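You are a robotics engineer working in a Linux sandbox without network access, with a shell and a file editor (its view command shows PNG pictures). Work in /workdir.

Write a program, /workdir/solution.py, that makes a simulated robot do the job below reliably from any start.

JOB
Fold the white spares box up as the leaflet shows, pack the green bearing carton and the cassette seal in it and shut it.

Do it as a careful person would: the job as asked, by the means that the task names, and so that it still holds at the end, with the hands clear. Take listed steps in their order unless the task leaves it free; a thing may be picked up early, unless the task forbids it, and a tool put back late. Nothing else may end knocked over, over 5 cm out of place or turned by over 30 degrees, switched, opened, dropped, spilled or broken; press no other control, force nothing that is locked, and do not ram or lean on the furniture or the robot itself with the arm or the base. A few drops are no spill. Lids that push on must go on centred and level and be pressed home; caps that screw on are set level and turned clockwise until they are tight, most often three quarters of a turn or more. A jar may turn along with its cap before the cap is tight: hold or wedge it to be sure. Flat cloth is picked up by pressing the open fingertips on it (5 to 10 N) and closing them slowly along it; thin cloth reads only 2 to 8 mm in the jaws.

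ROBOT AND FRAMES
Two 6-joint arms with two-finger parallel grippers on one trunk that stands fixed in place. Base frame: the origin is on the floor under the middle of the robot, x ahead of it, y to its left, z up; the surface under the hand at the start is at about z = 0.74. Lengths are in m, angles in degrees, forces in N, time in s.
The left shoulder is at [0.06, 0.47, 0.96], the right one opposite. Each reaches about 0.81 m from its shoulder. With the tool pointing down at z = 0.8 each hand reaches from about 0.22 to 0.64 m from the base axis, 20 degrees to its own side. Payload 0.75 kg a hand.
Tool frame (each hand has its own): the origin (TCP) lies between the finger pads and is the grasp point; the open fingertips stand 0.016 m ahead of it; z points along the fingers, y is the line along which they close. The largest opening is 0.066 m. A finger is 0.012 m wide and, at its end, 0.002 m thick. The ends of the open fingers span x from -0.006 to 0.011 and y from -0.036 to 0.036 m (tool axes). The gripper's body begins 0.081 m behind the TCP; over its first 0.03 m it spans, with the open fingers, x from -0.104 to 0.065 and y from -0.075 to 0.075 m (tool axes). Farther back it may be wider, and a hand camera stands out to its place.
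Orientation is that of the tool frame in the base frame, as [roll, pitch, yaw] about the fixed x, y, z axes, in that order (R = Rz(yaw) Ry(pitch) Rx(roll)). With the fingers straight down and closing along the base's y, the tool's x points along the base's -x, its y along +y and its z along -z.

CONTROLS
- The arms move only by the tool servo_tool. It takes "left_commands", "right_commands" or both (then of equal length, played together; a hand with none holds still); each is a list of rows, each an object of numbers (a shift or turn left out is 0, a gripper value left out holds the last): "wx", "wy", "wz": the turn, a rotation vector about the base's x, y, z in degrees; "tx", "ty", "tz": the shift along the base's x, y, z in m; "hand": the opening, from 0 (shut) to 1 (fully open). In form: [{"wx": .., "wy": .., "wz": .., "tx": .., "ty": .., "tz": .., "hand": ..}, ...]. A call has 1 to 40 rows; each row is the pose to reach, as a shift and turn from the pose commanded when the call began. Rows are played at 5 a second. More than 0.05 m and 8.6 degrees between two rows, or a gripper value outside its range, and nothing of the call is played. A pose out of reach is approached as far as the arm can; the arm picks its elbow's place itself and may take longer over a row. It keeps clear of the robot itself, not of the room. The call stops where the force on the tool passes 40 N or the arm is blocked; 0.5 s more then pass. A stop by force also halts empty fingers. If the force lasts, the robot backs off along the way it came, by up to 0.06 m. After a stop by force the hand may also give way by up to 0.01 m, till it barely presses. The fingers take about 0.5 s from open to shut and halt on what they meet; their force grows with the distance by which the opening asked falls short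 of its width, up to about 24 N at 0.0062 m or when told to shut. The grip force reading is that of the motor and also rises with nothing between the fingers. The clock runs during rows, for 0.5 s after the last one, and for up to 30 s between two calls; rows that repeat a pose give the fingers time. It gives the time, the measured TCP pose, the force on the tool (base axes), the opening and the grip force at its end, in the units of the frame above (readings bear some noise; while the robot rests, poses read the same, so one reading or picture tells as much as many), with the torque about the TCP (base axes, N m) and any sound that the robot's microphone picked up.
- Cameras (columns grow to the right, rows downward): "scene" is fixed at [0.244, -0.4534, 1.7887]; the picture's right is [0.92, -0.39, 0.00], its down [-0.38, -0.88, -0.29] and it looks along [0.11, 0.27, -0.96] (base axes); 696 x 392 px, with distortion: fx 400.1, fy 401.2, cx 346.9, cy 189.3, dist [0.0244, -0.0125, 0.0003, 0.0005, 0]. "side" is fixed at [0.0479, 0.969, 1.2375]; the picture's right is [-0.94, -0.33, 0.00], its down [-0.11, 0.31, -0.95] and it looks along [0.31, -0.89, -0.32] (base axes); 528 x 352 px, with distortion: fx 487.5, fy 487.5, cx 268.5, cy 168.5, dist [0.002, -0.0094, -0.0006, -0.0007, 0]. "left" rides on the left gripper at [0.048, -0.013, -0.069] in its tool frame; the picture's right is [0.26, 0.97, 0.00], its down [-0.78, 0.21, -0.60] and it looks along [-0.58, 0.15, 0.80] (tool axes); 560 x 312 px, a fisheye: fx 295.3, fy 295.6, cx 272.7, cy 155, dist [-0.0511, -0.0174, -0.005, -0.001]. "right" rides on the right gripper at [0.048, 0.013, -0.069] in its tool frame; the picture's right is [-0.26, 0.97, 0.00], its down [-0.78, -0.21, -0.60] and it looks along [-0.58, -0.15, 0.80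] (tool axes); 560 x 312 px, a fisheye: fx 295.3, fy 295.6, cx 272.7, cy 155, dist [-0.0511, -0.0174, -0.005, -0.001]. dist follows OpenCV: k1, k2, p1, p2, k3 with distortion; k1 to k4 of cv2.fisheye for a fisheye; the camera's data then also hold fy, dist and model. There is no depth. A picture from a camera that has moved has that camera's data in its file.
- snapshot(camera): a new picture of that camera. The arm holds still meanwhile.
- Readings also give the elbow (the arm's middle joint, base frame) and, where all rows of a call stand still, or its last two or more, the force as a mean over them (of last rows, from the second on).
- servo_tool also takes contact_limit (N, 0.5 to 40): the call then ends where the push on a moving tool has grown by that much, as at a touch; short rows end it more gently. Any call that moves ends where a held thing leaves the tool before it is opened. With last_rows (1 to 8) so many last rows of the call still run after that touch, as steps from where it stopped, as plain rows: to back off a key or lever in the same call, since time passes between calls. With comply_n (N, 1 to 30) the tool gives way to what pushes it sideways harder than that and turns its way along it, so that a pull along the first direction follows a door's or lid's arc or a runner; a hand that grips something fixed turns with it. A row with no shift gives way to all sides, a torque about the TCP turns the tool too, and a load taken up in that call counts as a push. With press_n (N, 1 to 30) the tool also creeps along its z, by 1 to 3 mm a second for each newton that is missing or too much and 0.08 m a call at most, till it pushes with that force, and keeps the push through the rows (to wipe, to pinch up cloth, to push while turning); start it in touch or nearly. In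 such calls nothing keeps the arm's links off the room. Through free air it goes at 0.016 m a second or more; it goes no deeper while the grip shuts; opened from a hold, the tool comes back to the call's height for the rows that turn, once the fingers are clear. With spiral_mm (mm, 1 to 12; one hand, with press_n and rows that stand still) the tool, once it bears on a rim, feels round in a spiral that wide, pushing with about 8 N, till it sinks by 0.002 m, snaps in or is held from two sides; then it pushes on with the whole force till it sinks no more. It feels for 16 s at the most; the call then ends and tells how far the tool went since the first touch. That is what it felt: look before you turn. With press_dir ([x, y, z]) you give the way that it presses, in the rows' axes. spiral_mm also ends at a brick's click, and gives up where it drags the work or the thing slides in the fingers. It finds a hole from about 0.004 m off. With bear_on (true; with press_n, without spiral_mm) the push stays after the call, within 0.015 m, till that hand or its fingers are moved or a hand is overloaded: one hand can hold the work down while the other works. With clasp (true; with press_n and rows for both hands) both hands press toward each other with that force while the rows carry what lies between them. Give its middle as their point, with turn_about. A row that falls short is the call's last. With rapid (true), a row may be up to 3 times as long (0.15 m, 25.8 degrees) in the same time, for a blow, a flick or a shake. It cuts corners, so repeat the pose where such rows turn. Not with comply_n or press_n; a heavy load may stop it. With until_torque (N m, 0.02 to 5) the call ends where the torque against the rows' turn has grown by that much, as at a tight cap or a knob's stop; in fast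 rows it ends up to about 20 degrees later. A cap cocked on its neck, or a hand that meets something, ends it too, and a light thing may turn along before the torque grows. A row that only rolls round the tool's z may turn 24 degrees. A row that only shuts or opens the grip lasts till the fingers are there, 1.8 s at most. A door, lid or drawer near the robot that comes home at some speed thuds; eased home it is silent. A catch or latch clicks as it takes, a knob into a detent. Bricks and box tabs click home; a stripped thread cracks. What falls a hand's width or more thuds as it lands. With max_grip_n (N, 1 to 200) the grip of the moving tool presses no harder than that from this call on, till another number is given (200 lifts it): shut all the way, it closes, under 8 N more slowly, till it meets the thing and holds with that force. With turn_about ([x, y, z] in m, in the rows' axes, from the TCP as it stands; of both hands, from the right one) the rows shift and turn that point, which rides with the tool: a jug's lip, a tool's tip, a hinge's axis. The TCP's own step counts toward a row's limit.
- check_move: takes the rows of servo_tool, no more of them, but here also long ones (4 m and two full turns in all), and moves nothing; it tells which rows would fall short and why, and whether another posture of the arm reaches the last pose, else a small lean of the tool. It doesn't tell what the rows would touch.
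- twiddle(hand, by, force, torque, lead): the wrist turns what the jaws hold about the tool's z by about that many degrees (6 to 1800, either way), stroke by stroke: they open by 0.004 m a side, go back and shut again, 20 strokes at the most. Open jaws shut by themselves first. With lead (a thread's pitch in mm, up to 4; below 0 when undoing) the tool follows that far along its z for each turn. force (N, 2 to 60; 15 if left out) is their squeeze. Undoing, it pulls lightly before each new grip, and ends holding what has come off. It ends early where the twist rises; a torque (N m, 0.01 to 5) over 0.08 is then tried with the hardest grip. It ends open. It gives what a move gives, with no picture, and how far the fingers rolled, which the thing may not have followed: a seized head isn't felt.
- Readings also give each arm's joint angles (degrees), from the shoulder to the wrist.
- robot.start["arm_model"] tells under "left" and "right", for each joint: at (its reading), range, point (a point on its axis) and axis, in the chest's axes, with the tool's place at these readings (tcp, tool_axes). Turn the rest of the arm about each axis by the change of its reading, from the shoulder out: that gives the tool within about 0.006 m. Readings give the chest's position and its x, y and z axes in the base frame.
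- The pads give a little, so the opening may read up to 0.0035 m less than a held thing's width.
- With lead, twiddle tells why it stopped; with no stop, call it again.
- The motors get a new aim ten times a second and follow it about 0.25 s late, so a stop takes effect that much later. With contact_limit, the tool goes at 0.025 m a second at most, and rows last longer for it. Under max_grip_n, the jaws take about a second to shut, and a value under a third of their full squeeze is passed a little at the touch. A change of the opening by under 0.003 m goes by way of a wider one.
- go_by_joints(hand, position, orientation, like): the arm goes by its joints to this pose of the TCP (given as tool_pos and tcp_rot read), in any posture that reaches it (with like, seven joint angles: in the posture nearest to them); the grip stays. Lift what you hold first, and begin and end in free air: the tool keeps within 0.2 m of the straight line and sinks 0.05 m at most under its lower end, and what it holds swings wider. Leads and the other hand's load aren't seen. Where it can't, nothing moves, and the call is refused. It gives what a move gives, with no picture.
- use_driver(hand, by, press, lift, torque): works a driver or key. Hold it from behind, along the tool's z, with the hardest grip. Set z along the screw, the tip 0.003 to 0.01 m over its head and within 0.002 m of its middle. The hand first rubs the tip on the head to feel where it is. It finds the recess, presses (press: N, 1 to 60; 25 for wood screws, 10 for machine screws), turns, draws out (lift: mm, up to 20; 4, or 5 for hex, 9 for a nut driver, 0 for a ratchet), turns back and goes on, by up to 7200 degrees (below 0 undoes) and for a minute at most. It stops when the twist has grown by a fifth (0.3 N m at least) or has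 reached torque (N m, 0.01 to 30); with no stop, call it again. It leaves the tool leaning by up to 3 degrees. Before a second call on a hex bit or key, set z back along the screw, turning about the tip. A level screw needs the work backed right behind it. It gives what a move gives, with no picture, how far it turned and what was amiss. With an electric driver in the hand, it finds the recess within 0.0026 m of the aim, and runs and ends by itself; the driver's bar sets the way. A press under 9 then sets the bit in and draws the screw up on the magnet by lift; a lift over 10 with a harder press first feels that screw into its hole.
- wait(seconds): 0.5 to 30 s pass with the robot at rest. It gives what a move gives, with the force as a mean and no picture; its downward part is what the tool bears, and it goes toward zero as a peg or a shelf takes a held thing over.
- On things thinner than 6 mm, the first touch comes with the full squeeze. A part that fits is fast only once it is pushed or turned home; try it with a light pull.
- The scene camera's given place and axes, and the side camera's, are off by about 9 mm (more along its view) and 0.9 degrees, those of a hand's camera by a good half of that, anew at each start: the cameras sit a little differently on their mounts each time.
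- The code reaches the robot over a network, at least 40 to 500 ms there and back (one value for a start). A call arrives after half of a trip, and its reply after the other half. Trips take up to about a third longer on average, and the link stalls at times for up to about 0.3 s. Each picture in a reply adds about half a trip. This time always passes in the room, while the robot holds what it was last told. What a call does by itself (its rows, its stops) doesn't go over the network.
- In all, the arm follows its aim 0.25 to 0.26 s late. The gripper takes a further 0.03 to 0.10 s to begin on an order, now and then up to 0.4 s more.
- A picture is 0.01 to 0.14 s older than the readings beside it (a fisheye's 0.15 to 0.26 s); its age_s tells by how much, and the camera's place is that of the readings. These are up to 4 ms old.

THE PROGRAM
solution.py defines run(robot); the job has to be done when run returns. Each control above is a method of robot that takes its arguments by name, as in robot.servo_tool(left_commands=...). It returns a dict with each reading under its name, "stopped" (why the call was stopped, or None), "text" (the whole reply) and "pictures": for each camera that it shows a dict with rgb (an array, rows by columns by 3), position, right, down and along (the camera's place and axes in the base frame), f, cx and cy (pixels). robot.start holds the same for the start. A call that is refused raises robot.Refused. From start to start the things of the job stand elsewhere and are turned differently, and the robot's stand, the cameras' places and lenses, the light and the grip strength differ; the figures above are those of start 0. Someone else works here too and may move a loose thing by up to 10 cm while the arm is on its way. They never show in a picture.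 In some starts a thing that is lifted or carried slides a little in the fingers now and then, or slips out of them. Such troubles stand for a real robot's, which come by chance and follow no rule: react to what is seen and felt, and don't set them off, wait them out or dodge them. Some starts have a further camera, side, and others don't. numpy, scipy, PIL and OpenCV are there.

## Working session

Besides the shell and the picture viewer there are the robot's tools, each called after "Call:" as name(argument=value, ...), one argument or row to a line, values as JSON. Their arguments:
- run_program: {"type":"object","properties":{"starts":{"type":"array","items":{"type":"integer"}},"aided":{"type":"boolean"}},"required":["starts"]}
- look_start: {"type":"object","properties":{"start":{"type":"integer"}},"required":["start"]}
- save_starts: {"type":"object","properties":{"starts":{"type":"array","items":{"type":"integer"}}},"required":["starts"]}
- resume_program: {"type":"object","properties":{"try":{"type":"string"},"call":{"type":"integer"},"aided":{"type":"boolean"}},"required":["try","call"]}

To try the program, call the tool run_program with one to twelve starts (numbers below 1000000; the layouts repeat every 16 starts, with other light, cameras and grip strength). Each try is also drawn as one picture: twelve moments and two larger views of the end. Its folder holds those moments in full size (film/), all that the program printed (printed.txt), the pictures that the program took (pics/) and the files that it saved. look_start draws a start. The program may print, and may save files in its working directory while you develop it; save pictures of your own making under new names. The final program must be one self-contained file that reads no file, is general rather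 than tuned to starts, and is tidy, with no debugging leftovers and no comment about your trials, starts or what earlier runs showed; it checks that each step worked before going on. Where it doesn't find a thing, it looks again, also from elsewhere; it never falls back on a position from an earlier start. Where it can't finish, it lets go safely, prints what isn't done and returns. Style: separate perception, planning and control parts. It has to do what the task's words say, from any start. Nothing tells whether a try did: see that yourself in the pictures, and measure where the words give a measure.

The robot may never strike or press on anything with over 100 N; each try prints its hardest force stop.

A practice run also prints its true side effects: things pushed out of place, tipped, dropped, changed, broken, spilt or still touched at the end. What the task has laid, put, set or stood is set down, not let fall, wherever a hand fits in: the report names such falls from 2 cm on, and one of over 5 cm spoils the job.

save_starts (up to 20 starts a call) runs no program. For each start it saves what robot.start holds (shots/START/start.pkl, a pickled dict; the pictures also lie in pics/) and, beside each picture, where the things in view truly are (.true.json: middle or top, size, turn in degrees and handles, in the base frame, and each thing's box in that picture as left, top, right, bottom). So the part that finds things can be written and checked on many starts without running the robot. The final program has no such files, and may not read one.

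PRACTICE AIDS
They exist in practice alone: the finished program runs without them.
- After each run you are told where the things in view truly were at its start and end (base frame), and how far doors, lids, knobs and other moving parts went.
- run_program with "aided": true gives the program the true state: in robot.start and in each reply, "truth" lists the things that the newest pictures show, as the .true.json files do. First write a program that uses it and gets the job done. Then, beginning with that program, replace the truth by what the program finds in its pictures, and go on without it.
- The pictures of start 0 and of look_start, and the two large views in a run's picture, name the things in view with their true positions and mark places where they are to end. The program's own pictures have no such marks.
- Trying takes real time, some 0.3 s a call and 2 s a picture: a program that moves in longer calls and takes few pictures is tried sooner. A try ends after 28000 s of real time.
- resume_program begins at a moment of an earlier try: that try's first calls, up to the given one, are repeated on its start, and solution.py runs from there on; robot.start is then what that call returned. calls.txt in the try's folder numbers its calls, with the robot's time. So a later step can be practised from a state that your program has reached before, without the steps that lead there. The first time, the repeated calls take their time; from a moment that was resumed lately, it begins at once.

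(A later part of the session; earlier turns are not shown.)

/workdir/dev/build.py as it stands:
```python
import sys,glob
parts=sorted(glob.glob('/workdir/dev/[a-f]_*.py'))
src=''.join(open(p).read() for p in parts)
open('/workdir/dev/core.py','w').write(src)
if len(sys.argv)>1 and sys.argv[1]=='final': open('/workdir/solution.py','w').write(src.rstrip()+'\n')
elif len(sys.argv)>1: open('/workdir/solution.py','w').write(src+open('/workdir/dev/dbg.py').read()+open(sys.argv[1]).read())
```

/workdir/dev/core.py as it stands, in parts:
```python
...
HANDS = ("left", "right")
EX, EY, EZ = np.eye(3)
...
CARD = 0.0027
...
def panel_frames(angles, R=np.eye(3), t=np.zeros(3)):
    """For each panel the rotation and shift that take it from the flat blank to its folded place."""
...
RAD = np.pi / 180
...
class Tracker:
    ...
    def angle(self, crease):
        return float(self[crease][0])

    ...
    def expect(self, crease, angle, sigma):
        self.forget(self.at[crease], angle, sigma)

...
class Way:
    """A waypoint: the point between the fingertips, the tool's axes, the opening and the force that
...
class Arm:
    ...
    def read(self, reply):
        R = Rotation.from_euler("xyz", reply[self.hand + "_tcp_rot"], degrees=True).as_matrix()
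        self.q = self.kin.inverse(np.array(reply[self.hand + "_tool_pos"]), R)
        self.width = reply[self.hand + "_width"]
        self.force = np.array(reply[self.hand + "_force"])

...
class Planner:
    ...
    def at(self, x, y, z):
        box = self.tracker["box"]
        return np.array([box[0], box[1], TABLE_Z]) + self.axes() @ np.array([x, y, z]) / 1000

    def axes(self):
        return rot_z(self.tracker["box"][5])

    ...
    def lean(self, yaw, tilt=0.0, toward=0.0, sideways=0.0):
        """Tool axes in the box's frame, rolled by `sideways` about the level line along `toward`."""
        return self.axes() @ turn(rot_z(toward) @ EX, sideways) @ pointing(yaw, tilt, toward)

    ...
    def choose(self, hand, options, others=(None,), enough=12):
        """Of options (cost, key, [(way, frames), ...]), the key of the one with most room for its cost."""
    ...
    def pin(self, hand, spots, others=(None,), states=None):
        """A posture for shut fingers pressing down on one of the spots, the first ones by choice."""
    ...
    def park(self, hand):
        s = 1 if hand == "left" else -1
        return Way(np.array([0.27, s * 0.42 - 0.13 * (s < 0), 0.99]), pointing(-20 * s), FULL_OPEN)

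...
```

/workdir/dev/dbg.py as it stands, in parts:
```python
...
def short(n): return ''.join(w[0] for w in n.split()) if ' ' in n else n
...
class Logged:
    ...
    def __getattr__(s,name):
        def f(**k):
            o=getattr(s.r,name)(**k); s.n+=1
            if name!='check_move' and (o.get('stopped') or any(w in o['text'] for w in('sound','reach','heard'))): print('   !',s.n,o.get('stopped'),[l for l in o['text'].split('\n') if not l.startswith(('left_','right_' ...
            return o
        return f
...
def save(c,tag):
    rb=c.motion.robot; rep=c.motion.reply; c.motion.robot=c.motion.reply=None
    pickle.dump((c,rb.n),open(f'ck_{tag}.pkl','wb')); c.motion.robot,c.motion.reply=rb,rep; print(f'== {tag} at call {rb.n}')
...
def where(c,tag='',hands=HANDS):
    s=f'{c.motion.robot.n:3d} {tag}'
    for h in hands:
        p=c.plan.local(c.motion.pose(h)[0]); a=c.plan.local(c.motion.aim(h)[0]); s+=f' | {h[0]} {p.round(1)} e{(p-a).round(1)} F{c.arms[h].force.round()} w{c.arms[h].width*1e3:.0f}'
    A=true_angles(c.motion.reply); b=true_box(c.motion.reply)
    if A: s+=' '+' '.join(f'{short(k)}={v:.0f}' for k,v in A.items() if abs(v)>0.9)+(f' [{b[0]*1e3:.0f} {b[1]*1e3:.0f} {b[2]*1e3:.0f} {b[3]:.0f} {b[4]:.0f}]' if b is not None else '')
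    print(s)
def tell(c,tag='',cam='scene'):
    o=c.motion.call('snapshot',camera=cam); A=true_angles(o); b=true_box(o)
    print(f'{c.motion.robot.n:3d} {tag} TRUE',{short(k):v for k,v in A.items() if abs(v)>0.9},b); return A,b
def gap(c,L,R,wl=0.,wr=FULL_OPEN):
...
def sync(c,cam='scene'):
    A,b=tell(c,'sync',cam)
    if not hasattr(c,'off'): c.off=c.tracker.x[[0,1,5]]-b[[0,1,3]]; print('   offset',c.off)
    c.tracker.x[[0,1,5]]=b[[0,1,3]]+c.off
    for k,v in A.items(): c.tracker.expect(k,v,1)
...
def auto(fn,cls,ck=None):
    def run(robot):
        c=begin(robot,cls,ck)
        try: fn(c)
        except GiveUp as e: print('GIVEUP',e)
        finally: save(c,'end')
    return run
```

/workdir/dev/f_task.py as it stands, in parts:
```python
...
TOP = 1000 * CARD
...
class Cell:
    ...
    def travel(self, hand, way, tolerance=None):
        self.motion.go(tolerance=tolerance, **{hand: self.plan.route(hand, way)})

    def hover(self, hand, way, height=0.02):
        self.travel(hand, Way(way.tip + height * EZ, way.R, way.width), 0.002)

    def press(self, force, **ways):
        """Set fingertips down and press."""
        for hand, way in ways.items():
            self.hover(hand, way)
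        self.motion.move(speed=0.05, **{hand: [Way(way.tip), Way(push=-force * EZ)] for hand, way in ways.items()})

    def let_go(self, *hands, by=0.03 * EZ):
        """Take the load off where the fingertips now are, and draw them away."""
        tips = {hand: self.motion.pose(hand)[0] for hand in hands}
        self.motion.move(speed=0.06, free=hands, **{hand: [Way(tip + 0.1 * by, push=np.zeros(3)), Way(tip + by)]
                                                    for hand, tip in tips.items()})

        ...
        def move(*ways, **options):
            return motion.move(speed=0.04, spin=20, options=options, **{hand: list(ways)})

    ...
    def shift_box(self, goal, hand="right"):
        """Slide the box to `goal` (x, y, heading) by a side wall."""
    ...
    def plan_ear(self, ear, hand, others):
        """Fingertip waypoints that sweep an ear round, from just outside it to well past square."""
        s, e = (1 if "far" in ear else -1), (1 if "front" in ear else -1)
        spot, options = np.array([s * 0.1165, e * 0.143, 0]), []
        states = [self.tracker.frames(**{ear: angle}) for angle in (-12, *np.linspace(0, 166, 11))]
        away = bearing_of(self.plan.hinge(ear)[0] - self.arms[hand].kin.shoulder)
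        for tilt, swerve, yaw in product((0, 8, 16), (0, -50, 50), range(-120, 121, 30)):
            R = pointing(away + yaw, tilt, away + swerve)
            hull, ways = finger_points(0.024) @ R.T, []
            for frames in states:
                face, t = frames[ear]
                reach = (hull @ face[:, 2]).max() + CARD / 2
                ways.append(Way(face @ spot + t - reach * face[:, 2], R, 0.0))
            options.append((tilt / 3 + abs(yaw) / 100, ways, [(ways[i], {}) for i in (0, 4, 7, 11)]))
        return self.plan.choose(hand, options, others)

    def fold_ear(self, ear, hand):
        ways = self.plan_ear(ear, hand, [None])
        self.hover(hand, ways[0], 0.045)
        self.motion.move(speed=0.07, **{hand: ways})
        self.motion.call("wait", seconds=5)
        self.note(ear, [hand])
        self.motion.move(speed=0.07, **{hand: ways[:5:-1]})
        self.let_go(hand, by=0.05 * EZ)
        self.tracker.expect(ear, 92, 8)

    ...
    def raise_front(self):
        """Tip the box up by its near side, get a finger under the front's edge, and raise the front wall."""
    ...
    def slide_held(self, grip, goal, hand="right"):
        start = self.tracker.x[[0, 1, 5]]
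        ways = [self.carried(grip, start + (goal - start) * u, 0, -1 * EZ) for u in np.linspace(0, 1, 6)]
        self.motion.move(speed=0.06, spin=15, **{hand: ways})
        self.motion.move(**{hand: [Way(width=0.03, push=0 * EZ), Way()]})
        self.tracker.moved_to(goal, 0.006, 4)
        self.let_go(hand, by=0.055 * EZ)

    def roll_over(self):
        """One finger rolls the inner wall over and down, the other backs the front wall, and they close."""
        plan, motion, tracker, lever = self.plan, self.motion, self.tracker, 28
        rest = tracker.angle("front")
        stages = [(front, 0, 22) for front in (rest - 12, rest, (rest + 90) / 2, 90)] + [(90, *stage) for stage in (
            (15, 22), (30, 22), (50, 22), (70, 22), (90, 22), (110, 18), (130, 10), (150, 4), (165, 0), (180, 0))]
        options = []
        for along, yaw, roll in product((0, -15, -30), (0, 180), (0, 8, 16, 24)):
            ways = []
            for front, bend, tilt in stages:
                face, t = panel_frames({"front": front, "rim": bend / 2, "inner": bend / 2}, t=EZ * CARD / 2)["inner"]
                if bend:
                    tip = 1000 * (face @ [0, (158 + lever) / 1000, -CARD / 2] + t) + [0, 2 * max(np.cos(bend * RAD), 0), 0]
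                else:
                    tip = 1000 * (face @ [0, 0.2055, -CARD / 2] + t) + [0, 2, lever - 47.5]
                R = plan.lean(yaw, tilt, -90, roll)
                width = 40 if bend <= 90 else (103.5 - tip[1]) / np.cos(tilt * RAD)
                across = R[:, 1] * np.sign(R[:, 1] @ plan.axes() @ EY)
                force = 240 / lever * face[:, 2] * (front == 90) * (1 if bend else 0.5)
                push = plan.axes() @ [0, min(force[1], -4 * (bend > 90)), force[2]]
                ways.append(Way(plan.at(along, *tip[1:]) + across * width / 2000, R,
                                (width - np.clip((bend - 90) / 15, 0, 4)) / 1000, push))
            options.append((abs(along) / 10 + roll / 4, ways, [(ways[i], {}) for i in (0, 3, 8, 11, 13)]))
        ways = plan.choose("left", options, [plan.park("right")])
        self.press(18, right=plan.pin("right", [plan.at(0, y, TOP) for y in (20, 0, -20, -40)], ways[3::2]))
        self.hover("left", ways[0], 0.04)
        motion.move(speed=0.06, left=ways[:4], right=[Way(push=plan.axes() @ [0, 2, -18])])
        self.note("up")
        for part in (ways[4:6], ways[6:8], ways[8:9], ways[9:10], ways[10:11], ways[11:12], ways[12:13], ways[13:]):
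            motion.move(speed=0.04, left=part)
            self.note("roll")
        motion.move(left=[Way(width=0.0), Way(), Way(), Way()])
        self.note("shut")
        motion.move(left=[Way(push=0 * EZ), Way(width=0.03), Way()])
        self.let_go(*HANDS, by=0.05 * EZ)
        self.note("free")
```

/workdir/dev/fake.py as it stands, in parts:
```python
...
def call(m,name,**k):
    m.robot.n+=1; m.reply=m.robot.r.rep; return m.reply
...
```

Call:
resume_program(
  try="029_start11",
  call=157,
  aided=true,
)

```text
start 11: the program ran to its end; ended at 503 s after 30 calls; force stops 1, the hardest at 40 N; side effects: none; picture: runs/030_start11/film.png
truly, at the start (base frame, m): white spares box middle [0.476, -0.253, 0.741], turned 171.0 degrees; green bearing carton middle [0.411, 0.088, 0.754], turned -12.0 degrees; white spares box inside top [0.475, -0.254, 0.743], turned 171.0 degrees; cassette seal middle [0.436, 0.18, 0.752], turned 165.0 degrees; white spares box back wall middle [0.455, -0.378, 0.741], turned to -0.0 degrees (shut 90.0, open 0.0); white spares box right side middle [0.356, -0.233, 0.741], turned to 0.0 degrees (shut 90.0, open 0.0); white spares box right back ear middle [0.335, -0.357, 0.741], turned to 0.0 degrees (shut 90.0, open 0.0); white spares box left side middle [0.596, -0.273, 0.741], turned to 0.0 degrees (shut 90.0, open 0.0); white spares box left back ear middle [0.575, -0.397, 0.741], turned to 0.0 degrees (shut 90.0, open 0.0); white spares box lid middle [0.435, -0.498, 0.741], turned to 0.0 degrees (shut 90.0, open 0.0); white spares box front wall middle [0.496, -0.128, 0.741], turned to -0.0 degrees (shut 90.0, open 0.0); blue order tray middle [0.423, 0.134, 0.746], turned -15.0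 degrees; white spares box right lid wing middle [0.324, -0.483, 0.741], turned to 0.0 degrees (shut 90.0, open 0.0); white spares box right front ear middle [0.377, -0.107, 0.741], turned to -0.0 degrees (shut 90.0, open 0.0); white spares box wall top middle [0.501, -0.1, 0.741], turned to -0.0 degrees (shut 90.0, open 0.0); white spares box left lid wing middle [0.545, -0.519, 0.741], turned to 0.0 degrees (shut 90.0, open 0.0)
truly, at the end (base frame, m): white spares box middle [0.378, -0.155, 0.741], turned -180.0 degrees; green bearing carton middle [0.411, 0.088, 0.754], turned -12.0 degrees; white spares box inside top [0.378, -0.157, 0.743], turned -180.0 degrees; cassette seal middle [0.436, 0.18, 0.752], turned 165.0 degrees; teal t-shirt middle [0.423, 0.452, 0.794], its own corners (two of the hem, then the upper outer ends) [[0.483, 0.459, 0.746], [0.472, 0.485, 0.745], [0.504, 0.453, 0.758], [0.461, 0.548, 0.783]], the middle of its top edge [0.403, 0.502, 0.848], 10% lying open; white spares box lid flap middle [0.379, -0.52, 0.742], turned to 0.0 degrees (shut 90.0, open 0.0); white spares box right lid wing middle [0.267, -0.407, 0.742], turned to 1.0 degrees (shut 90.0, open 0.0); white spares box lid middle [0.379, -0.403, 0.741], turned to 0.0 degrees (shut 90.0, open 0.0); grey laundry tote middle [0.53, 0.44, 0.782], turned 180.0 degrees; white spares box left lid wing middle [0.49, -0.406, 0.742], turned to 1.1 degrees (shut 90.0, open 0.0); white spares box right back ear middle [0.306, -0.249, 0.77], turned to 97.9 degrees (shut 90.0, open 0.0); white spares box back wall middle [0.378, -0.282, 0.741], turned to -0.0 degrees (shut 90.0, open 0.0); white spares box left back ear middle [0.451, -0.251, 0.77], turned to 93.3 degrees (shut 90.0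, open 0.0); blue order tray middle [0.423, 0.134, 0.746], turned -15.0 degrees; red t-shirt middle [0.64, 0.431, 0.796], its own corners (two of the hem, then the upper outer ends) [[0.701, 0.368, 0.745], [0.694, 0.415, 0.746], [0.643, 0.55, 0.745], [0.736, 0.431, 0.745]], the middle of its top edge [0.634, 0.498, 0.817], 12% lying open
truly, parts that move: white spares box back wall turns from 90 (shut) to 0 (open) degrees: -0 at the start, -0 to 0.2 on the way, -0 at the end; white spares box right side turns from 90 (shut) to 0 (open) degrees: 0 at the start, 0 to 86.8 on the way, 82.6 at the end; white spares box right back ear turns from 90 (shut) to 0 (open) degrees: 0 at the start, 0 to 98.2 on the way, 97.9 at the end; white spares box left side turns from 90 (shut) to 0 (open) degrees: 0 at the start, 0 to 85.9 on the way, 81.5 at the end; white spares box left back ear turns from 90 (shut) to 0 (open) degrees: 0 at the start, 0 to 93.5 on the way, 93.3 at the end; white spares box lid turns from 90 (shut) to 0 (open) degrees: 0 at the start, -0.1 to 0 on the way, 0 at the end; white spares box front wall turns from 90 (shut) to 0 (open) degrees: -0 at the start, -0 to 94.5 on the way, 52.9 at the end; white spares box right lid wing turns from 90 (shut) to 0 (open) degrees: 0 at the start, 0 to 1.1 on the way, 1 at the end
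82 ffe=121 [374 -130 741 0 0]
175 roll | l [-25.4  85.5  57.6] e[-11.5  -5.9  -2.6] F[-4.  7.  8.] w41 | r [  3.5 -34.2   5.5] e[1.4 1.3 1.1] F[ 0. -2. 26.] w0 rim=56 inner=13 front=93 nfe=118 fbe=93 nbe=98 far=80 ffe=110 near=81 [374 -130 741 0 0]
176 roll | l [-24.9  84.3  51.3] e[-11.   -3.6   1.3] F[-8.  9. 16.] w41 | r [  3.6 -34.3   5.4] e[1.5 1.2 1. ] F[-3. -3. 24.] w0 rim=61 inner=20 front=93 nfe=111 fbe=93 nbe=98 ffe=112 far=82 near=83 [374 -130 741 0 0]
177 roll | l [-24.9  83.5  49.2] e[-10.7  -3.1   7.6] F[-12.  25.  22.] w39 | r [  3.7 -34.6   5.4] e[1.6 1.  1. ] F[-3. -3. 22.] w0 rim=54 inner=35 front=92 nfe=110 fbe=93 nbe=98 ffe=112 far=83 near=83 [374 -130 741 0 0]
   ! 178 stopped in row 2 (left hand): the force on the tool passed its limit at 40 N (the readings are from after the stop); the commanded pose is now the measured one ['stops so far: 1, the hardest at 40 N', 'stopped in row 2 (left hand): the force on the tool passed its limit at 40 N (the readings are from after the stop); the commanded pose is now the measured one']
178 roll | l [-23.4  82.3  50.6] e[0. 0. 0.] F[ 2. -4.  2.] w50 | r [  4.3 -35.5   5.8] e[2.3 0.  1.4] F[-1. -2.  6.] w0 rim=52 inner=38 front=92 nfe=108 fbe=93 nbe=98 ffe=108 far=84 near=84 [375 -132 741 0 0]
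179 roll | l [-18.5  78.9  50.5] e[ -3.6 -13.1  21.4] F[-9. 22. 26.] w30 | r [  7.1 -38.4   6.1] e[ 5.  -2.8  1.7] F[ 1. -2.  2.] w0 rim=46 inner=52 front=92 nfe=108 fbe=93 nbe=98 ffe=108 far=84 near=85 [378 -139 741 0 0]
180 roll | l [-18.4  77.8  50.8] e[ -3.4 -17.5  24.9] F[-8. 20. 24.] w29 | r [  7.1 -38.3   6.1] e[ 5.1 -2.7  1.7] F[ 1. -1.  1.] w0 rim=43 inner=57 front=92 nfe=108 fbe=93 nbe=98 ffe=107 far=85 near=85 [378 -140 741 0 0]
181 roll | l [-18.7  79.9  51.7] e[ -3.7 -18.9  27.8] F[ 3.  0. 12.] w23 | r [  6.8 -37.9   6.1] e[ 4.7 -2.3  1.7] F[ 0. -1.  2.] w0 rim=40 inner=62 front=91 nfe=107 fbe=93 nbe=98 far=85 ffe=106 near=85 [378 -140 741 0 0]
182 shut | l [-18.7  81.5  51.7] e[ -3.7 -17.3  27.8] F[ 1.  2. 13.] w20 | r [  6.8 -37.9   6.2] e[ 4.8 -2.3  1.8] F[ 1. -1.  2.] w0 rim=42 inner=63 front=91 nfe=106 fbe=93 nbe=98 far=86 ffe=105 near=86 [378 -140 741 0 0]
184 free | l [-19.5  85.2 100.2] e[-1.2  0.9 -0.1] F[  6. -10.  -3.] w30 | r [ 23.9 -31.4  75.8] e[17.1  6.2 19.6] F[-1.  0. -6.] w0 inner=35 rim=30 front=53 nfe=92 far=82 fbe=93 ffe=89 near=83 nbe=98 [378 -155 741 0 0]
187 sync TRUE {'nw': 1.0, 'fw': 1.1, 'nbe': 97.9, 'fbe': 93.3} [ 0.378 -0.155  0.741  0.     0.   ]
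== end at call 187
```

```bash
cd /workdir; cut -c1-260 runs/030_start11/printed.txt | head -16; ls runs/030_start11/film; cat runs/030_start11/calls.txt | tail -22 | cut -c1-150
```

```text
159 sync TRUE {'near': 86.6, 'nbe': 98.2, 'nfe': 99.2, 'front': 50.2, 'fbe': 93.5, 'rim': 1.4, 'far': 80.4, 'inner': 1.4, 'ffe': 91.5, 'nw': 1.1} [ 0.401 -0.24   0.741  1.     0.   ]
164 sync TRUE {'nw': 1.1, 'fw': 1.1, 'nbe': 98.2, 'fbe': 93.4} [ 0.374 -0.13   0.741  0.     0.   ]
== st3 at call 164
    choose left room 9 tip [-14. 205.  38.] tilt 23 to -71 bracket 180 (0.0s)
    choose right room 12 tip [  2. -36.   4.] tilt 22 to 94 bracket 42 (0.5s)
173 up | l [-21.6 115.7  81.5] e[-7.7 -7.7  3.1] F[-5. 10.  2.] w39 | r [  3.4 -34.2   5.5] e[1.4 1.3 1.1] F[ 2. -2. 27.] w0 inner=5 rim=6 front=91 nfe=100 fbe=93 nbe=98 far=80 near=83 ffe=97 [374 -130 741 0 0]
174 roll | l [-24.9  96.4  76.8] e[-10.9 -11.    1.6] F[-4. 12.  3.] w39 | r [  3.5 -34.2   5.5] e[1.4 1.3 1.1] F[ 0. -2. 27.] w0 inner=13 rim=20 front=94 nfe=134 fbe=93 nbe=98 far=79 near=82 ffe=121 [374 -130 741 0 0]
175 roll | l [-25.4  85.5  57.6] e[-11.5  -5.9  -2.6] F[-4.  7.  8.] w41 | r [  3.5 -34.2   5.5] e[1.4 1.3 1.1] F[ 0. -2. 26.] w0 rim=56 inner=13 front=93 nfe=118 fbe=93 nbe=98 far=80 ffe=110 near=81 [374 -130 741 0 0]
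176 roll | l [-24.9  84.3  51.3] e[-11.   -3.6   1.3] F[-8.  9. 16.] w41 | r [  3.6 -34.3   5.4] e[1.5 1.2 1. ] F[-3. -3. 24.] w0 rim=61 inner=20 front=93 nfe=111 fbe=93 nbe=98 ffe=112 far=82 near=83 [374 -130 741 0 0]
177 roll | l [-24.9  83.5  49.2] e[-10.7  -3.1   7.6] F[-12.  25.  22.] w39 | r [  3.7 -34.6   5.4] e[1.6 1.  1. ] F[-3. -3. 22.] w0 rim=54 inner=35 front=92 nfe=110 fbe=93 nbe=98 ffe=112 far=83 near=83 [374 -130 741 0 0]
   ! 178 stopped in row 2 (left hand): the force on the tool passed its limit at 40 N (the readings are from after the stop); the commanded pose is now the measured one ['stops so far: 1, the hardest at 40 N', 'stopped in row 2 (left hand): the force on the to
178 roll | l [-23.4  82.3  50.6] e[0. 0. 0.] F[ 2. -4.  2.] w50 | r [  4.3 -35.5   5.8] e[2.3 0.  1.4] F[-1. -2.  6.] w0 rim=52 inner=38 front=92 nfe=108 fbe=93 nbe=98 ffe=108 far=84 near=84 [375 -132 741 0 0]
179 roll | l [-18.5  78.9  50.5] e[ -3.6 -13.1  21.4] F[-9. 22. 26.] w30 | r [  7.1 -38.4   6.1] e[ 5.  -2.8  1.7] F[ 1. -2.  2.] w0 rim=46 inner=52 front=92 nfe=108 fbe=93 nbe=98 ffe=108 far=84 near=85 [378 -139 741 0 0]
180 roll | l [-18.4  77.8  50.8] e[ -3.4 -17.5  24.9] F[-8. 20. 24.] w29 | r [  7.1 -38.3   6.1] e[ 5.1 -2.7  1.7] F[ 1. -1.  1.] w0 rim=43 inner=57 front=92 nfe=108 fbe=93 nbe=98 ffe=107 far=85 near=85 [378 -140 741 0 0]
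181 roll | l [-18.7  79.9  51.7] e[ -3.7 -18.9  27.8] F[ 3.  0. 12.] w23 | r [  6.8 -37.9   6.1] e[ 4.7 -2.3  1.7] F[ 0. -1.  2.] w0 rim=40 inner=62 front=91 nfe=107 fbe=93 nbe=98 far=85 ffe=106 near=85 [378 -140 741 0 0]
182 shut | l [-18.7  81.5  51.7] e[ -3.7 -17.3  27.8] F[ 1.  2. 13.] w20 | r [  6.8 -37.9   6.2] e[ 4.8 -2.3  1.8] F[ 1. -1.  2.] w0 rim=42 inner=63 front=91 nfe=106 fbe=93 nbe=98 far=86 ffe=105 near=86 [378 -140 741 0 0]
00_392s.png
01_413s.png
02_413s.png
03_431s.png
04_445s.png
05_445s.png
06_469s.png
07_469s.png
08_497s.png
09_503s.png
10_503s.png
11_503s.png
166 453.3 s servo_tool
167 461.9 s servo_tool
168 463.0 s servo_tool
169 463.8 s servo_tool
170 464.6 s servo_tool
171 465.4 s servo_tool
172 466.2 s servo_tool
173 469.2 s servo_tool
174 470.6 s servo_tool
175 472.0 s servo_tool
176 473.0 s servo_tool
177 474.0 s servo_tool
178 475.4 s servo_tool
179 476.8 s servo_tool
180 477.6 s servo_tool
181 479.0 s servo_tool
182 485.2 s servo_tool
183 486.6 s servo_tool
184 489.4 s servo_tool
185 497.1 s servo_tool
186 503.1 s servo_tool
187 503.2 s snapshot
```

View /workdir/runs/030_start11/film.png

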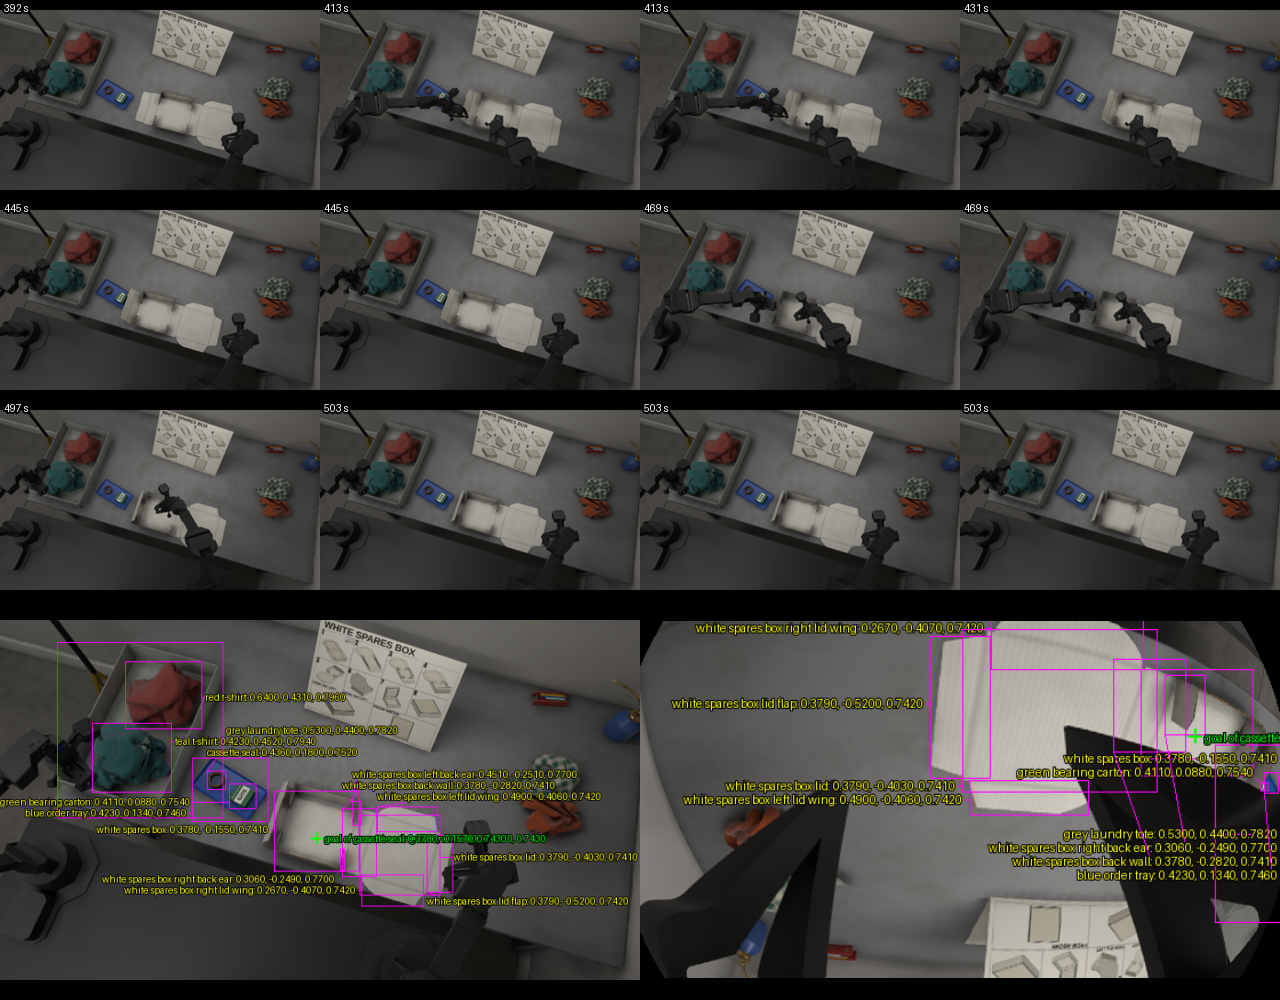

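```bash
cd /workdir; python - <<'E'
s=open('dev/f_task.py').read()
s=s.replace("np.linspace(0, 166, 11))]","np.linspace(0, 136, 11))]")
s=s.replace('''self.motion.call("wait", seconds=5)
        self.note(ear''','''self.motion.call("wait", seconds=3)
        self.note(ear''')
s=s.replace("self.tracker.expect(ear, 92, 8)","self.tracker.expect(ear, 78, 8)")
i=s.index('    def roll_over')
s=s[:i]+'''    def roll_over(self):
        """One finger rolls the inner wall over and down, the other backs the front wall, and they close."""
        plan, motion, tracker, lever = self.plan, self.motion, self.tracker, 33
        rest = tracker.angle("front")
        # front wall's angle, bend over the rim, the hand's lean, its push inward and downward
        stages = [(rest - 12, 0, 22, 0, 0), (rest, 0, 22, 0, 0), ((rest + 90) / 2, 0, 22, 1, 0), (90, 0, 22, 2, 0),
                  (91, 15, 22, 4, 1), (91, 30, 22, 4, 3), (90, 50, 22, 2, 6), (88, 70, 22, 0, 7), (88, 90, 22, 0, 7),
                  (89, 110, 18, 1, 7), (90, 130, 10, 2, 6), (90, 150, 4, 3, 4), (90, 165, 0, 3, 3), (90, 180, 0, 3, 3)]
        options = []
        for along, yaw, roll in product((0, -15, -30), (0, 180), (0, 8, 16, 24)):
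            ways = []
            for front, bend, tilt, inward, down in stages:
                face, t = panel_frames({"front": front, "rim": bend / 2, "inner": bend / 2}, t=EZ * CARD / 2)["inner"]
                if bend:
                    tip = 1000 * (face @ [0, (158 + lever) / 1000, -CARD / 2] + t) + [0, 2 * max(np.cos(bend * RAD), 0), 0]
                else:
                    tip = 1000 * (face @ [0, 0.2055, -CARD / 2] + t) + [0, 2, lever - 47.5]
                R = plan.lean(yaw, tilt, -90, roll)
                width = 48 if bend <= 90 else (103.5 - tip[1]) / np.cos(tilt * RAD)
                across = R[:, 1] * np.sign(R[:, 1] @ plan.axes() @ EY)
                ways.append(Way(plan.at(along, *tip[1:]) + across * width / 2000, R,
                                (width - np.clip((bend - 90) / 15, 0, 4)) / 1000, plan.axes() @ [0, -inward, -down]))
            options.append((abs(along) / 10 + roll / 4, ways, [(ways[i], {}) for i in (0, 3, 8, 11, 13)]))
        ways = plan.choose("left", options, [plan.park("right")])
        self.press(18, right=plan.pin("right", [plan.at(0, y, TOP) for y in (20, 0, -20, -40)], ways[3::2]))
        self.hover("left", ways[0], 0.04)
        motion.move(speed=0.06, left=ways[:4], right=[Way(push=plan.axes() @ [0, 1, -18])])
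        self.note("up", ["left"])
        for part in (ways[4:6], ways[6:7], ways[7:8], ways[8:9], ways[9:10], ways[10:11], ways[11:12], ways[12:13], ways[13:]):
            if not motion.move(speed=0.04, left=part):
                break
            self.note("roll", ["left"])
        else:
            motion.move(left=[Way(width=0.0), Way(), Way(), Way()])
        self.note("shut", ["left"])
        motion.move(left=[Way(push=0 * EZ), Way(width=0.045), Way()])
        self.let_go(*HANDS, by=0.05 * EZ)
        self.note("free")
'''
open('dev/f_task.py','w').write(s)
s=open('dev/dbg.py').read()
s=s.replace("print('   !',s.n,o.get('stopped'),[l for l in o['text'].split('\\n') if not l.startswith(('left_','right_','chest','time')) and 'joints allow' not in l])",
"print('   !',s.n,(o.get('stopped') or '')[:80],[l[:90] for l in o['text'].split('\\n') if not l.startswith(('left_','right_','chest','time','stop')) and 'joints allow' not in l])")
s=s.replace("for k,v in A.items() if abs(v)>0.9)+","for k,v in sorted(A.items()) if abs(v)>1.6)+").replace("{short(k):v for k,v in A.items() if abs(v)>0.9}","{short(k):v for k,v in sorted(A.items()) if abs(v)>1.6}")
s=s.replace("for w in('sound','reach','heard')","for w in('sound','reach','heard','click')")
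open('dev/dbg.py','w').write(s)
E
cat > tmp/x.py <<'E'
def main(c):
    sync(c); plan=c.plan
    c.shift_box(np.array([.41,-.24,0])); sync(c)
    c.travel('right',plan.park('right')); save(c,'st2')
    for ears,spots in((('far back ear','near back ear','far front ear'),[(-70,190),(-60,135)]),(('near front ear',),[(70,192),(40,192)])):
        ways=c.plan_ear(ears[-1],'right',[plan.park('left')])
        c.press(12,left=plan.pin('left',[plan.at(*p,TOP) for p in spots],[None]+ways[::3]))
        for ear in ears: c.fold_ear(ear,'right')
        c.let_go('left'); sync(c)
    c.travel('left',plan.park('left')); save(c,'ears')
    c.raise_front(); c.tracker.expect('front',50,5)
    c.travel('left',plan.park('left')); sync(c)
    c.slide_held(c.grip,np.array([.375,-.13,0]))
    c.travel('right',plan.park('right')); sync(c); save(c,'st3')
    c.roll_over()
run=auto(main,Cell,('026','end'))
E
python dev/build.py tmp/x.py; python dev/fake.py
```

```text
    choose right room 6 tip [-99. -20.  19.] tilt 4 to 0 bracket 90 (0.0s)
    choose right room 12 tip [133. 137.  16.] tilt 16 to 37 bracket 37 (0.0s)
    choose left room 12 tip [-70. 186.   5.] tilt 30 to -87 bracket -92 (0.1s)
    choose right room 12 tip [ 126. -138.   17.] tilt 0 to 17 bracket 17 (0.0s)
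    choose right room 12 tip [-130. -137.   17.] tilt 0 to 26 bracket 26 (0.0s)
    choose right room 12 tip [132. 137.  16.] tilt 16 to 37 bracket 6 (0.0s)
    choose right room 12 tip [-130.  137.   17.] tilt 0 to 51 bracket 51 (0.0s)
    choose left room 2 tip [ 70. 188.   6.] tilt 43 to -76 bracket 60 (0.2s)
    choose right room 12 tip [-128.  138.   17.] tilt 0 to 81 bracket 81 (0.0s)
    choose left room 12 tip [-80. 165.  27.] tilt 40 to -90 bracket 0 (0.0s)
    choose right room 12  (0.0s)
    choose left room 10 tip [-29. 209.  41.] tilt 23 to -71 bracket 180 (0.0s)
    choose right room 12 tip [  2. -36.   4.] tilt 22 to 94 bracket 41 (0.5s)
```

Call:
resume_program(
  try="026_start11",
  call=80,
  aided=true,
)

```text
start 11: the program ran to its end; ended at 432 s after 79 calls; force stops 1, the hardest at 40 N; side effects: none; picture: runs/031_start11/film.png
truly, at the start (base frame, m): white spares box middle [0.476, -0.253, 0.741], turned 171.0 degrees; green bearing carton middle [0.411, 0.088, 0.754], turned -12.0 degrees; white spares box inside top [0.475, -0.254, 0.743], turned 171.0 degrees; cassette seal middle [0.436, 0.18, 0.752], turned 165.0 degrees; white spares box back wall middle [0.455, -0.378, 0.741], turned to -0.0 degrees (shut 90.0, open 0.0); white spares box right side middle [0.356, -0.233, 0.741], turned to 0.0 degrees (shut 90.0, open 0.0); white spares box right back ear middle [0.335, -0.357, 0.741], turned to 0.0 degrees (shut 90.0, open 0.0); white spares box left side middle [0.596, -0.273, 0.741], turned to 0.0 degrees (shut 90.0, open 0.0); white spares box left back ear middle [0.575, -0.397, 0.741], turned to 0.0 degrees (shut 90.0, open 0.0); white spares box lid middle [0.435, -0.498, 0.741],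 turned to 0.0 degrees (shut 90.0, open 0.0); white spares box front wall middle [0.496, -0.128, 0.741], turned to -0.0 degrees (shut 90.0, open 0.0); blue order tray middle [0.423, 0.134, 0.746], turned -15.0 degrees; white spares box right lid wing middle [0.324, -0.483, 0.741], turned to 0.0 degrees (shut 90.0, open 0.0); white spares box right front ear middle [0.377, -0.107, 0.741], turned to -0.0 degrees (shut 90.0, open 0.0); white spares box wall top middle [0.501, -0.1, 0.741], turned to -0.0 degrees (shut 90.0, open 0.0); white spares box left lid wing middle [0.545, -0.519, 0.741], turned to 0.0 degrees (shut 90.0, open 0.0)
truly, at the end (base frame, m): white spares box middle [0.374, -0.156, 0.741], turned -180.0 degrees; green bearing carton middle [0.411, 0.088, 0.754], turned -12.0 degrees; white spares box inside top [0.374, -0.157, 0.743], turned -180.0 degrees; cassette seal middle [0.436, 0.18, 0.752], turned 165.0 degrees; white spares box inner wall middle [0.374, -0.028, 0.811], turned to 30.8 degrees (shut 90.0, open 0.0); white spares box wall top middle [0.374, -0.022, 0.784], turned to 23.2 degrees (shut 90.0, open 0.0); white spares box right front ear middle [0.303, -0.054, 0.77], turned to 82.7 degrees (shut 90.0, open 0.0); white spares box front wall middle [0.374, -0.039, 0.761], turned to 52.0 degrees (shut 90.0, open 0.0); white spares box left side middle [0.475, -0.155, 0.766], turned to 81.3 degrees (shut 90.0, open 0.0); white spares box left front ear middle [0.446, -0.052, 0.771], turned to 80.7 degrees (shut 90.0, open 0.0); white spares box right side middle [0.274, -0.156, 0.766], turned to 82.2 degrees (shut 90.0, open 0.0); white spares box left back ear middle [0.448, -0.26, 0.77], turned to 76.0 degrees (shut 90.0, open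 0.0); white spares box right back ear middle [0.302, -0.257, 0.77], turned to 84.3 degrees (shut 90.0, open 0.0); white spares box back wall middle [0.375, -0.282, 0.741], turned to -0.0 degrees (shut 90.0, open 0.0); blue order tray middle [0.423, 0.134, 0.746], turned -15.0 degrees; white spares box lid middle [0.375, -0.404, 0.741], turned to 0.0 degrees (shut 90.0, open 0.0)
truly, parts that move: white spares box back wall turns from 90 (shut) to 0 (open) degrees: -0 at the start, -0.2 to 0.5 on the way, -0 at the end; white spares box right side turns from 90 (shut) to 0 (open) degrees: 0 at the start, 0 to 90 on the way, 82.2 at the end; white spares box right back ear turns from 90 (shut) to 0 (open) degrees: 0 at the start, -1.2 to 148.8 on the way, 84.3 at the end; white spares box left side turns from 90 (shut) to 0 (open) degrees: 0 at the start, 0 to 91.9 on the way, 81.3 at the end; white spares box left back ear turns from 90 (shut) to 0 (open) degrees: 0 at the start, -1 to 134.6 on the way, 76 at the end; white spares box lid turns from 90 (shut) to 0 (open) degrees: 0 at the start, -0.1 to 0.1 on the way, 0 at the end; white spares box front wall turns from 90 (shut) to 0 (open) degrees: -0 at the start, -0 to 94.1 on the way, 52 at the end; white spares box right lid wing turns from 90 (shut) to 0 (open) degrees: 0 at the start, 0 to 1.2 on the way, 1.1 at the end
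=87 nbe=84 nfe=83 rim=8 [410 -239 741 0 0]
134 up | l [-78.5 114.1  97. ] e[ 1.5  2.5 -1.3] F[-7. 13.  2.] w37 | r [-99.6 -32.   18. ] e[-2.1 -2.  -2. ] F[ 2.  1. 13.] w2 far=76 fbe=76 ffe=83 front=67 inner=7 near=87 nbe=84 nfe=87 rim=8 [410 -239 741 0 0]
135 up | l [-76.4  87.6  98.1] e[3.6 2.  0.4] F[-3.  7.  3.] w25 | r [-99.5 -32.   18. ] e[-2. -2. -2.] F[ 0.  1. 13.] w2 far=76 fbe=76 ffe=89 front=88 inner=6 near=87 nbe=84 nfe=89 rim=7 [410 -239 741 0 0]
138 free | l [-76.4 169.9 118.5] e[ 0.7  0.7 -0.4] F[  7. -10.  -5.] w49 | r [-99.5 -32.   18. ] e[-2. -2. -2.] F[ 0. -0. 13.] w2 far=76 fbe=76 ffe=76 front=49 near=87 nbe=84 nfe=84 [410 -239 741 0 0]
140 sync TRUE {'far': 76.3, 'fbe': 76.1, 'ffe': 75.7, 'front': 49.1, 'near': 86.7, 'nbe': 84.4, 'nfe': 84.3} [ 0.41  -0.239  0.741  0.     0.   ]
145 sync TRUE {'fbe': 76.1, 'nbe': 84.4} [ 0.373 -0.131  0.742 -1.     0.   ]
== st3 at call 145
    choose left room 10 tip [-29. 210.  40.] tilt 23 to -71 bracket 180 (0.0s)
    choose right room 12 tip [ -4. -17.   4.] tilt 30 to 97 bracket -10 (0.5s)
151 up | l [-30.8 125.1  83.1] e[-2.  -2.   1.2] F[-5. 10.  0.] w48 far=75 fbe=76 ffe=90 front=90 inner=3 near=81 nbe=84 nfe=90 rim=4 [373 -131 741 -1 0]
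152 roll | l [-31.8 102.1  79. ] e[-3.1 -5.   1.3] F[-5. 11.  4.] w48 far=75 fbe=76 ffe=106 front=94 inner=13 near=80 nbe=84 nfe=121 rim=16 [373 -131 741 -1 0]
153 roll | l [-32.2  96.2  69.2] e[-3.5 -1.9 -1.5] F[-3.  8.  6.] w49 far=75 fbe=76 ffe=104 front=94 inner=13 near=80 nbe=84 nfe=118 rim=33 [373 -131 741 -1 0]
154 roll | l [-32.2  93.4  59.4] e[-3.4  0.6 -2.2] F[-5.  7.  8.] w49 far=78 fbe=76 ffe=107 front=93 inner=13 near=80 nbe=84 nfe=107 rim=50 [373 -131 741 -1 0]
155 roll | l [-31.9  90.7  51. ] e[-3.2  2.2  1.2] F[-8. 12. 15.] w48 far=80 fbe=76 ffe=107 front=92 inner=38 near=81 nbe=84 nfe=104 rim=45 [373 -131 741 -1 0]
156 roll | l [-32.1  85.5  49.7] e[-3.   0.8  9.9] F[-13.  24.  24.] w37 far=82 fbe=76 ffe=106 front=92 inner=50 near=82 nbe=84 nfe=103 rim=41 [373 -131 741 -1 0]
   ! 157 stopped in row 2 (left hand): the force on the tool passed its limit at 40 N (th []
157 shut | l [-30.   83.4  48.4] e[0. 0. 0.] F[ 5. -8.  1.] w50 far=82 fbe=76 ffe=96 front=91 inner=55 near=82 nbe=84 nfe=96 rim=40 [374 -132 741 -1 0]
159 free | l [-28.7  86.7  97.7] e[-0.1  1.2 -0.6] F[-0. -1. -5.] w46 | r [14.3 -4.1 78.5] e[14.5 13.3 22.5] F[-1.  1. -6.] w0 far=81 fbe=76 ffe=81 front=52 inner=31 near=82 nbe=84 nfe=83 rim=23 [374 -156 741 0 0]
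== end at call 159
```

```bash
cd /workdir; python - <<'E'
s=open('dev/f_task.py').read()
i=s.index('    def roll_over')
s=s[:i]+'''    def plan_roll(self, stages, lever=33):
        """Left-hand waypoints for stages (front wall, rim, inner wall, the hand's lean, its push in and down)."""
        plan, options = self.plan, []
        for along, yaw, roll in product((0, -15, -30), (0, 180), (0, 8, 16, 24)):
            ways = []
            for front, rim, inner, tilt, inward, down in stages:
                face, t = panel_frames({"front": front, "rim": rim, "inner": inner}, t=EZ * CARD / 2)["inner"]
                slope = front + rim + inner
                if slope > 92:
                    tip = 1000 * (face @ [0, (158 + lever) / 1000, -CARD / 2] + t) + [0, 2 * max(np.sin(slope * RAD), 0), 0]
                else:
                    tip = 1000 * (face @ [0, 0.2055, -CARD / 2] + t) + [0, 2, lever - 47.5]
                R = plan.lean(yaw, tilt, -90, roll)
                width = 48 if slope <= 180 else (103.5 - tip[1]) / np.cos(tilt * RAD)
                across = R[:, 1] * np.sign(R[:, 1] @ plan.axes() @ EY)
                ways.append(Way(plan.at(along, *tip[1:]) + across * width / 2000, R,
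                                (width - np.clip((slope - 180) / 15, 0, 4)) / 1000, plan.axes() @ [0, -inward, -down]))
            options.append((abs(along) / 10 + roll / 4, ways, [(way, {}) for way in ways[::-3] + ways[:1]]))
        return plan.choose("left", options, [plan.park("right")])

    def roll_over(self):
        """One finger rolls the inner wall over and down, the other backs the front wall, and they close."""
        plan, motion = self.plan, self.motion
        front, rim, inner = map(self.tracker.angle, ("front", "rim", "inner"))
        ways = self.plan_roll([(front - 8, rim, inner, 22, 0, 0), (front + 3, rim + 2, inner + 2, 22, 0, 0),
                               (72, rim + 5, inner + 5, 22, 1.5, 1), (86, rim + 8, inner + 8, 22, 1.5, 4),
                               (89, 42, 48, 22, 0.5, 7), (89, 48, 62, 18, 1, 7), (90, 55, 75, 10, 2, 6),
                               (90, 68, 82, 4, 3, 4), (90, 80, 85, 0, 3, 3), (90, 90, 90, 0, 3, 3)])
        self.press(18, right=plan.pin("right", [plan.at(0, y, TOP) for y in (20, 0, -20, -40)], ways[3::2]))
        self.hover("left", ways[0], 0.04)
        for part in [ways[:3]] + [[way] for way in ways[3:]]:
            if not motion.move(speed=0.04, left=part):
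                break
            self.note("roll", ["left"])
        else:
            motion.move(left=[Way(width=0.0), Way(), Way(), Way()])
        self.note("shut", ["left"])
        motion.move(left=[Way(push=0 * EZ), Way(width=0.045), Way()])
        self.let_go(*HANDS, by=0.05 * EZ)
        self.note("free")
'''
open('dev/f_task.py','w').write(s)
E
cat > tmp/x.py <<'E'
def main(c):
    plan=c.plan
    c.travel('left',plan.park('left')); sync(c)
    for k,v in (('front',52),('rim',23),('inner',31)): c.tracker.expect(k,v,2)
    c.roll_over()
run=auto(main,Cell,('031','end'))
E
python dev/build.py tmp/x.py; python dev/fake.py
```

```text
    choose left room 9 tip [  2. 161.  66.] tilt 27 to -56 bracket 180 (0.0s)
    choose right room 12 tip [  2. -36.   4.] tilt 22 to 95 bracket 43 (0.4s)
```

Call:
resume_program(
  try="031_start11",
  call=159,
  aided=true,
)

```text
start 11: the program ran to its end; ended at 476 s after 23 calls; force stops 1, the hardest at 40 N; side effects: none; picture: runs/032_start11/film.png
truly, at the start (base frame, m): white spares box middle [0.476, -0.253, 0.741], turned 171.0 degrees; green bearing carton middle [0.411, 0.088, 0.754], turned -12.0 degrees; white spares box inside top [0.475, -0.254, 0.743], turned 171.0 degrees; cassette seal middle [0.436, 0.18, 0.752], turned 165.0 degrees; white spares box back wall middle [0.455, -0.378, 0.741], turned to -0.0 degrees (shut 90.0, open 0.0); white spares box right side middle [0.356, -0.233, 0.741], turned to 0.0 degrees (shut 90.0, open 0.0); white spares box right back ear middle [0.335, -0.357, 0.741], turned to 0.0 degrees (shut 90.0, open 0.0); white spares box left side middle [0.596, -0.273, 0.741], turned to 0.0 degrees (shut 90.0, open 0.0); white spares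 box left back ear middle [0.575, -0.397, 0.741], turned to 0.0 degrees (shut 90.0, open 0.0); white spares box lid middle [0.435, -0.498, 0.741], turned to 0.0 degrees (shut 90.0, open 0.0); white spares box front wall middle [0.496, -0.128, 0.741], turned to -0.0 degrees (shut 90.0, open 0.0); blue order tray middle [0.423, 0.134, 0.746], turned -15.0 degrees; white spares box right lid wing middle [0.324, -0.483, 0.741], turned to 0.0 degrees (shut 90.0, open 0.0); white spares box right front ear middle [0.377, -0.107, 0.741], turned to -0.0 degrees (shut 90.0, open 0.0); white spares box wall top middle [0.501, -0.1, 0.741], turned to -0.0 degrees (shut 90.0, open 0.0); white spares box left lid wing middle [0.545, -0.519, 0.741], turned to 0.0 degrees (shut 90.0, open 0.0)
truly, at the end (base frame, m): white spares box middle [0.371, -0.163, 0.741], turned -180.0 degrees; green bearing carton middle [0.411, 0.088, 0.754], turned -12.0 degrees; white spares box inside top [0.371, -0.164, 0.743], turned -180.0 degrees; cassette seal middle [0.436, 0.18, 0.752], turned 165.0 degrees; white spares box inner wall middle [0.371, -0.047, 0.804], turned to 61.6 degrees (shut 90.0, open 0.0); white spares box wall top middle [0.371, -0.03, 0.784], turned to 23.4 degrees (shut 90.0, open 0.0); white spares box front wall middle [0.371, -0.046, 0.761], turned to 52.3 degrees (shut 90.0, open 0.0); white spares box left front ear middle [0.443, -0.06, 0.771], turned to 80.7 degrees (shut 90.0, open 0.0); white spares box right front ear middle [0.3, -0.061, 0.77], turned to 82.7 degrees (shut 90.0, open 0.0); white spares box right side middle [0.271, -0.163, 0.766], turned to 82.7 degrees (shut 90.0, open 0.0); white spares box left side middle [0.471, -0.163, 0.766], turned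 to 81.3 degrees (shut 90.0, open 0.0); white spares box right back ear middle [0.299, -0.264, 0.77], turned to 84.2 degrees (shut 90.0, open 0.0); white spares box left back ear middle [0.444, -0.268, 0.77], turned to 75.9 degrees (shut 90.0, open 0.0); white spares box back wall middle [0.371, -0.29, 0.741], turned to 0.0 degrees (shut 90.0, open 0.0); blue order tray middle [0.423, 0.134, 0.746], turned -15.0 degrees; white spares box lid middle [0.371, -0.411, 0.741], turned to -0.0 degrees (shut 90.0, open 0.0)
truly, parts that move: white spares box back wall turns from 90 (shut) to 0 (open) degrees: -0 at the start, -0.2 to 0.5 on the way, 0 at the end; white spares box right side turns from 90 (shut) to 0 (open) degrees: 0 at the start, 0 to 90 on the way, 82.7 at the end; white spares box right back ear turns from 90 (shut) to 0 (open) degrees: 0 at the start, -1.2 to 148.8 on the way, 84.2 at the end; white spares box left side turns from 90 (shut) to 0 (open) degrees: 0 at the start, 0 to 91.9 on the way, 81.3 at the end; white spares box left back ear turns from 90 (shut) to 0 (open) degrees: 0 at the start, -1 to 134.6 on the way, 75.9 at the end; white spares box lid turns from 90 (shut) to 0 (open) degrees: 0 at the start, -0.1 to 0.1 on the way, -0 at the end; white spares box front wall turns from 90 (shut) to 0 (open) degrees: -0 at the start, -0 to 94.1 on the way, 52.3 at the end; white spares box right lid wing turns from 90 (shut) to 0 (open) degrees: 0 at the start, 0 to 1.2 on the way, 1.1 at the end
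161 sync TRUE {'far': 81.3, 'fbe': 76.0, 'ffe': 80.7, 'front': 52.0, 'inner': 30.8, 'near': 82.2, 'nbe': 84.3, 'nfe': 82.7, 'rim': 23.2} [ 0.374 -0.156  0.741  0.     0.   ]
    choose left room 5 tip [  4. 161.  67.] tilt 32 to -45 bracket 180 (0.0s)
    choose right room 12 tip [-1. 24.  6.] tilt 43 to 97 bracket 71 (0.3s)
172 roll | l [  3.6 115.8  70.1] e[-0.  -1.1 -0.9] F[-4. 10.  2.] w47 far=79 fbe=76 ffe=86 front=76 inner=34 near=81 nbe=84 nfe=87 rim=27 [374 -158 741 0 0]
173 roll | l [ 3.5 98.  58.7] e[-0.1  2.2 -4.8] F[-3. 11.  4.] w47 far=79 fbe=76 ffe=89 front=86 inner=43 near=81 nbe=84 nfe=89 rim=34 [374 -158 741 0 0]
174 roll | l [ 3.8 91.1 46.1] e[ 0.1  3.3 -4. ] F[-5. 13. 12.] w47 far=81 fbe=76 ffe=96 front=91 inner=61 near=81 nbe=84 nfe=95 rim=36 [374 -158 741 0 0]
175 roll | l [ 3.  85.6 42.5] e[0.6 0.6 1.5] F[-4. 12. 12.] w38 far=82 fbe=76 ffe=94 front=91 inner=74 near=82 nbe=84 nfe=94 rim=34 [374 -158 741 0 0]
176 roll | l [ 3.8 85.9 39. ] e[ 2.7 -1.1  6.5] F[-4. 16. 15.] w33 far=83 fbe=76 ffe=93 front=91 inner=88 near=82 nbe=84 nfe=93 rim=31 [373 -158 741 0 0]
177 roll | l [ 4.4 87.  37. ] e[ 4.  -3.9 11.7] F[-5. 18. 18.] w29 far=83 fbe=76 ffe=92 front=91 inner=98 near=83 nbe=84 nfe=92 rim=30 [374 -158 741 0 0]
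178 roll | l [ 4.6 88.7 36.2] e[ 4.6 -5.9 14.8] F[-5. 19. 18.] w25 far=84 fbe=76 ffe=92 front=91 inner=104 near=84 nbe=84 nfe=92 rim=32 [374 -158 741 0 0]
179 roll | l [ 4.6 92.3 36.3] e[ 4.6 -6.5 17.5] F[ 6. -8.  8.] w21 far=85 fbe=76 ffe=90 front=89 inner=109 near=85 nbe=84 nfe=90 rim=35 [373 -158 741 0 0]
180 shut | l [ 4.6 92.8 36.3] e[ 4.6 -6.  17.5] F[2. 0. 9.] w18 far=86 fbe=76 ffe=91 front=90 inner=112 near=86 nbe=84 nfe=91 rim=37 [373 -158 741 0 0]
182 free | l [ 2.4 96.2 86. ] e[-0.4  1.5  2.3] F[-0. -2. -5.] w44 | r [-4.6 21.3 61.1] e[-0.6  0.2  1.9] F[ 6.  3. -6.] w0 far=81 fbe=76 ffe=81 front=52 inner=62 near=83 nbe=84 nfe=83 rim=23 [371 -163 741 0 0]
== end at call 182
```

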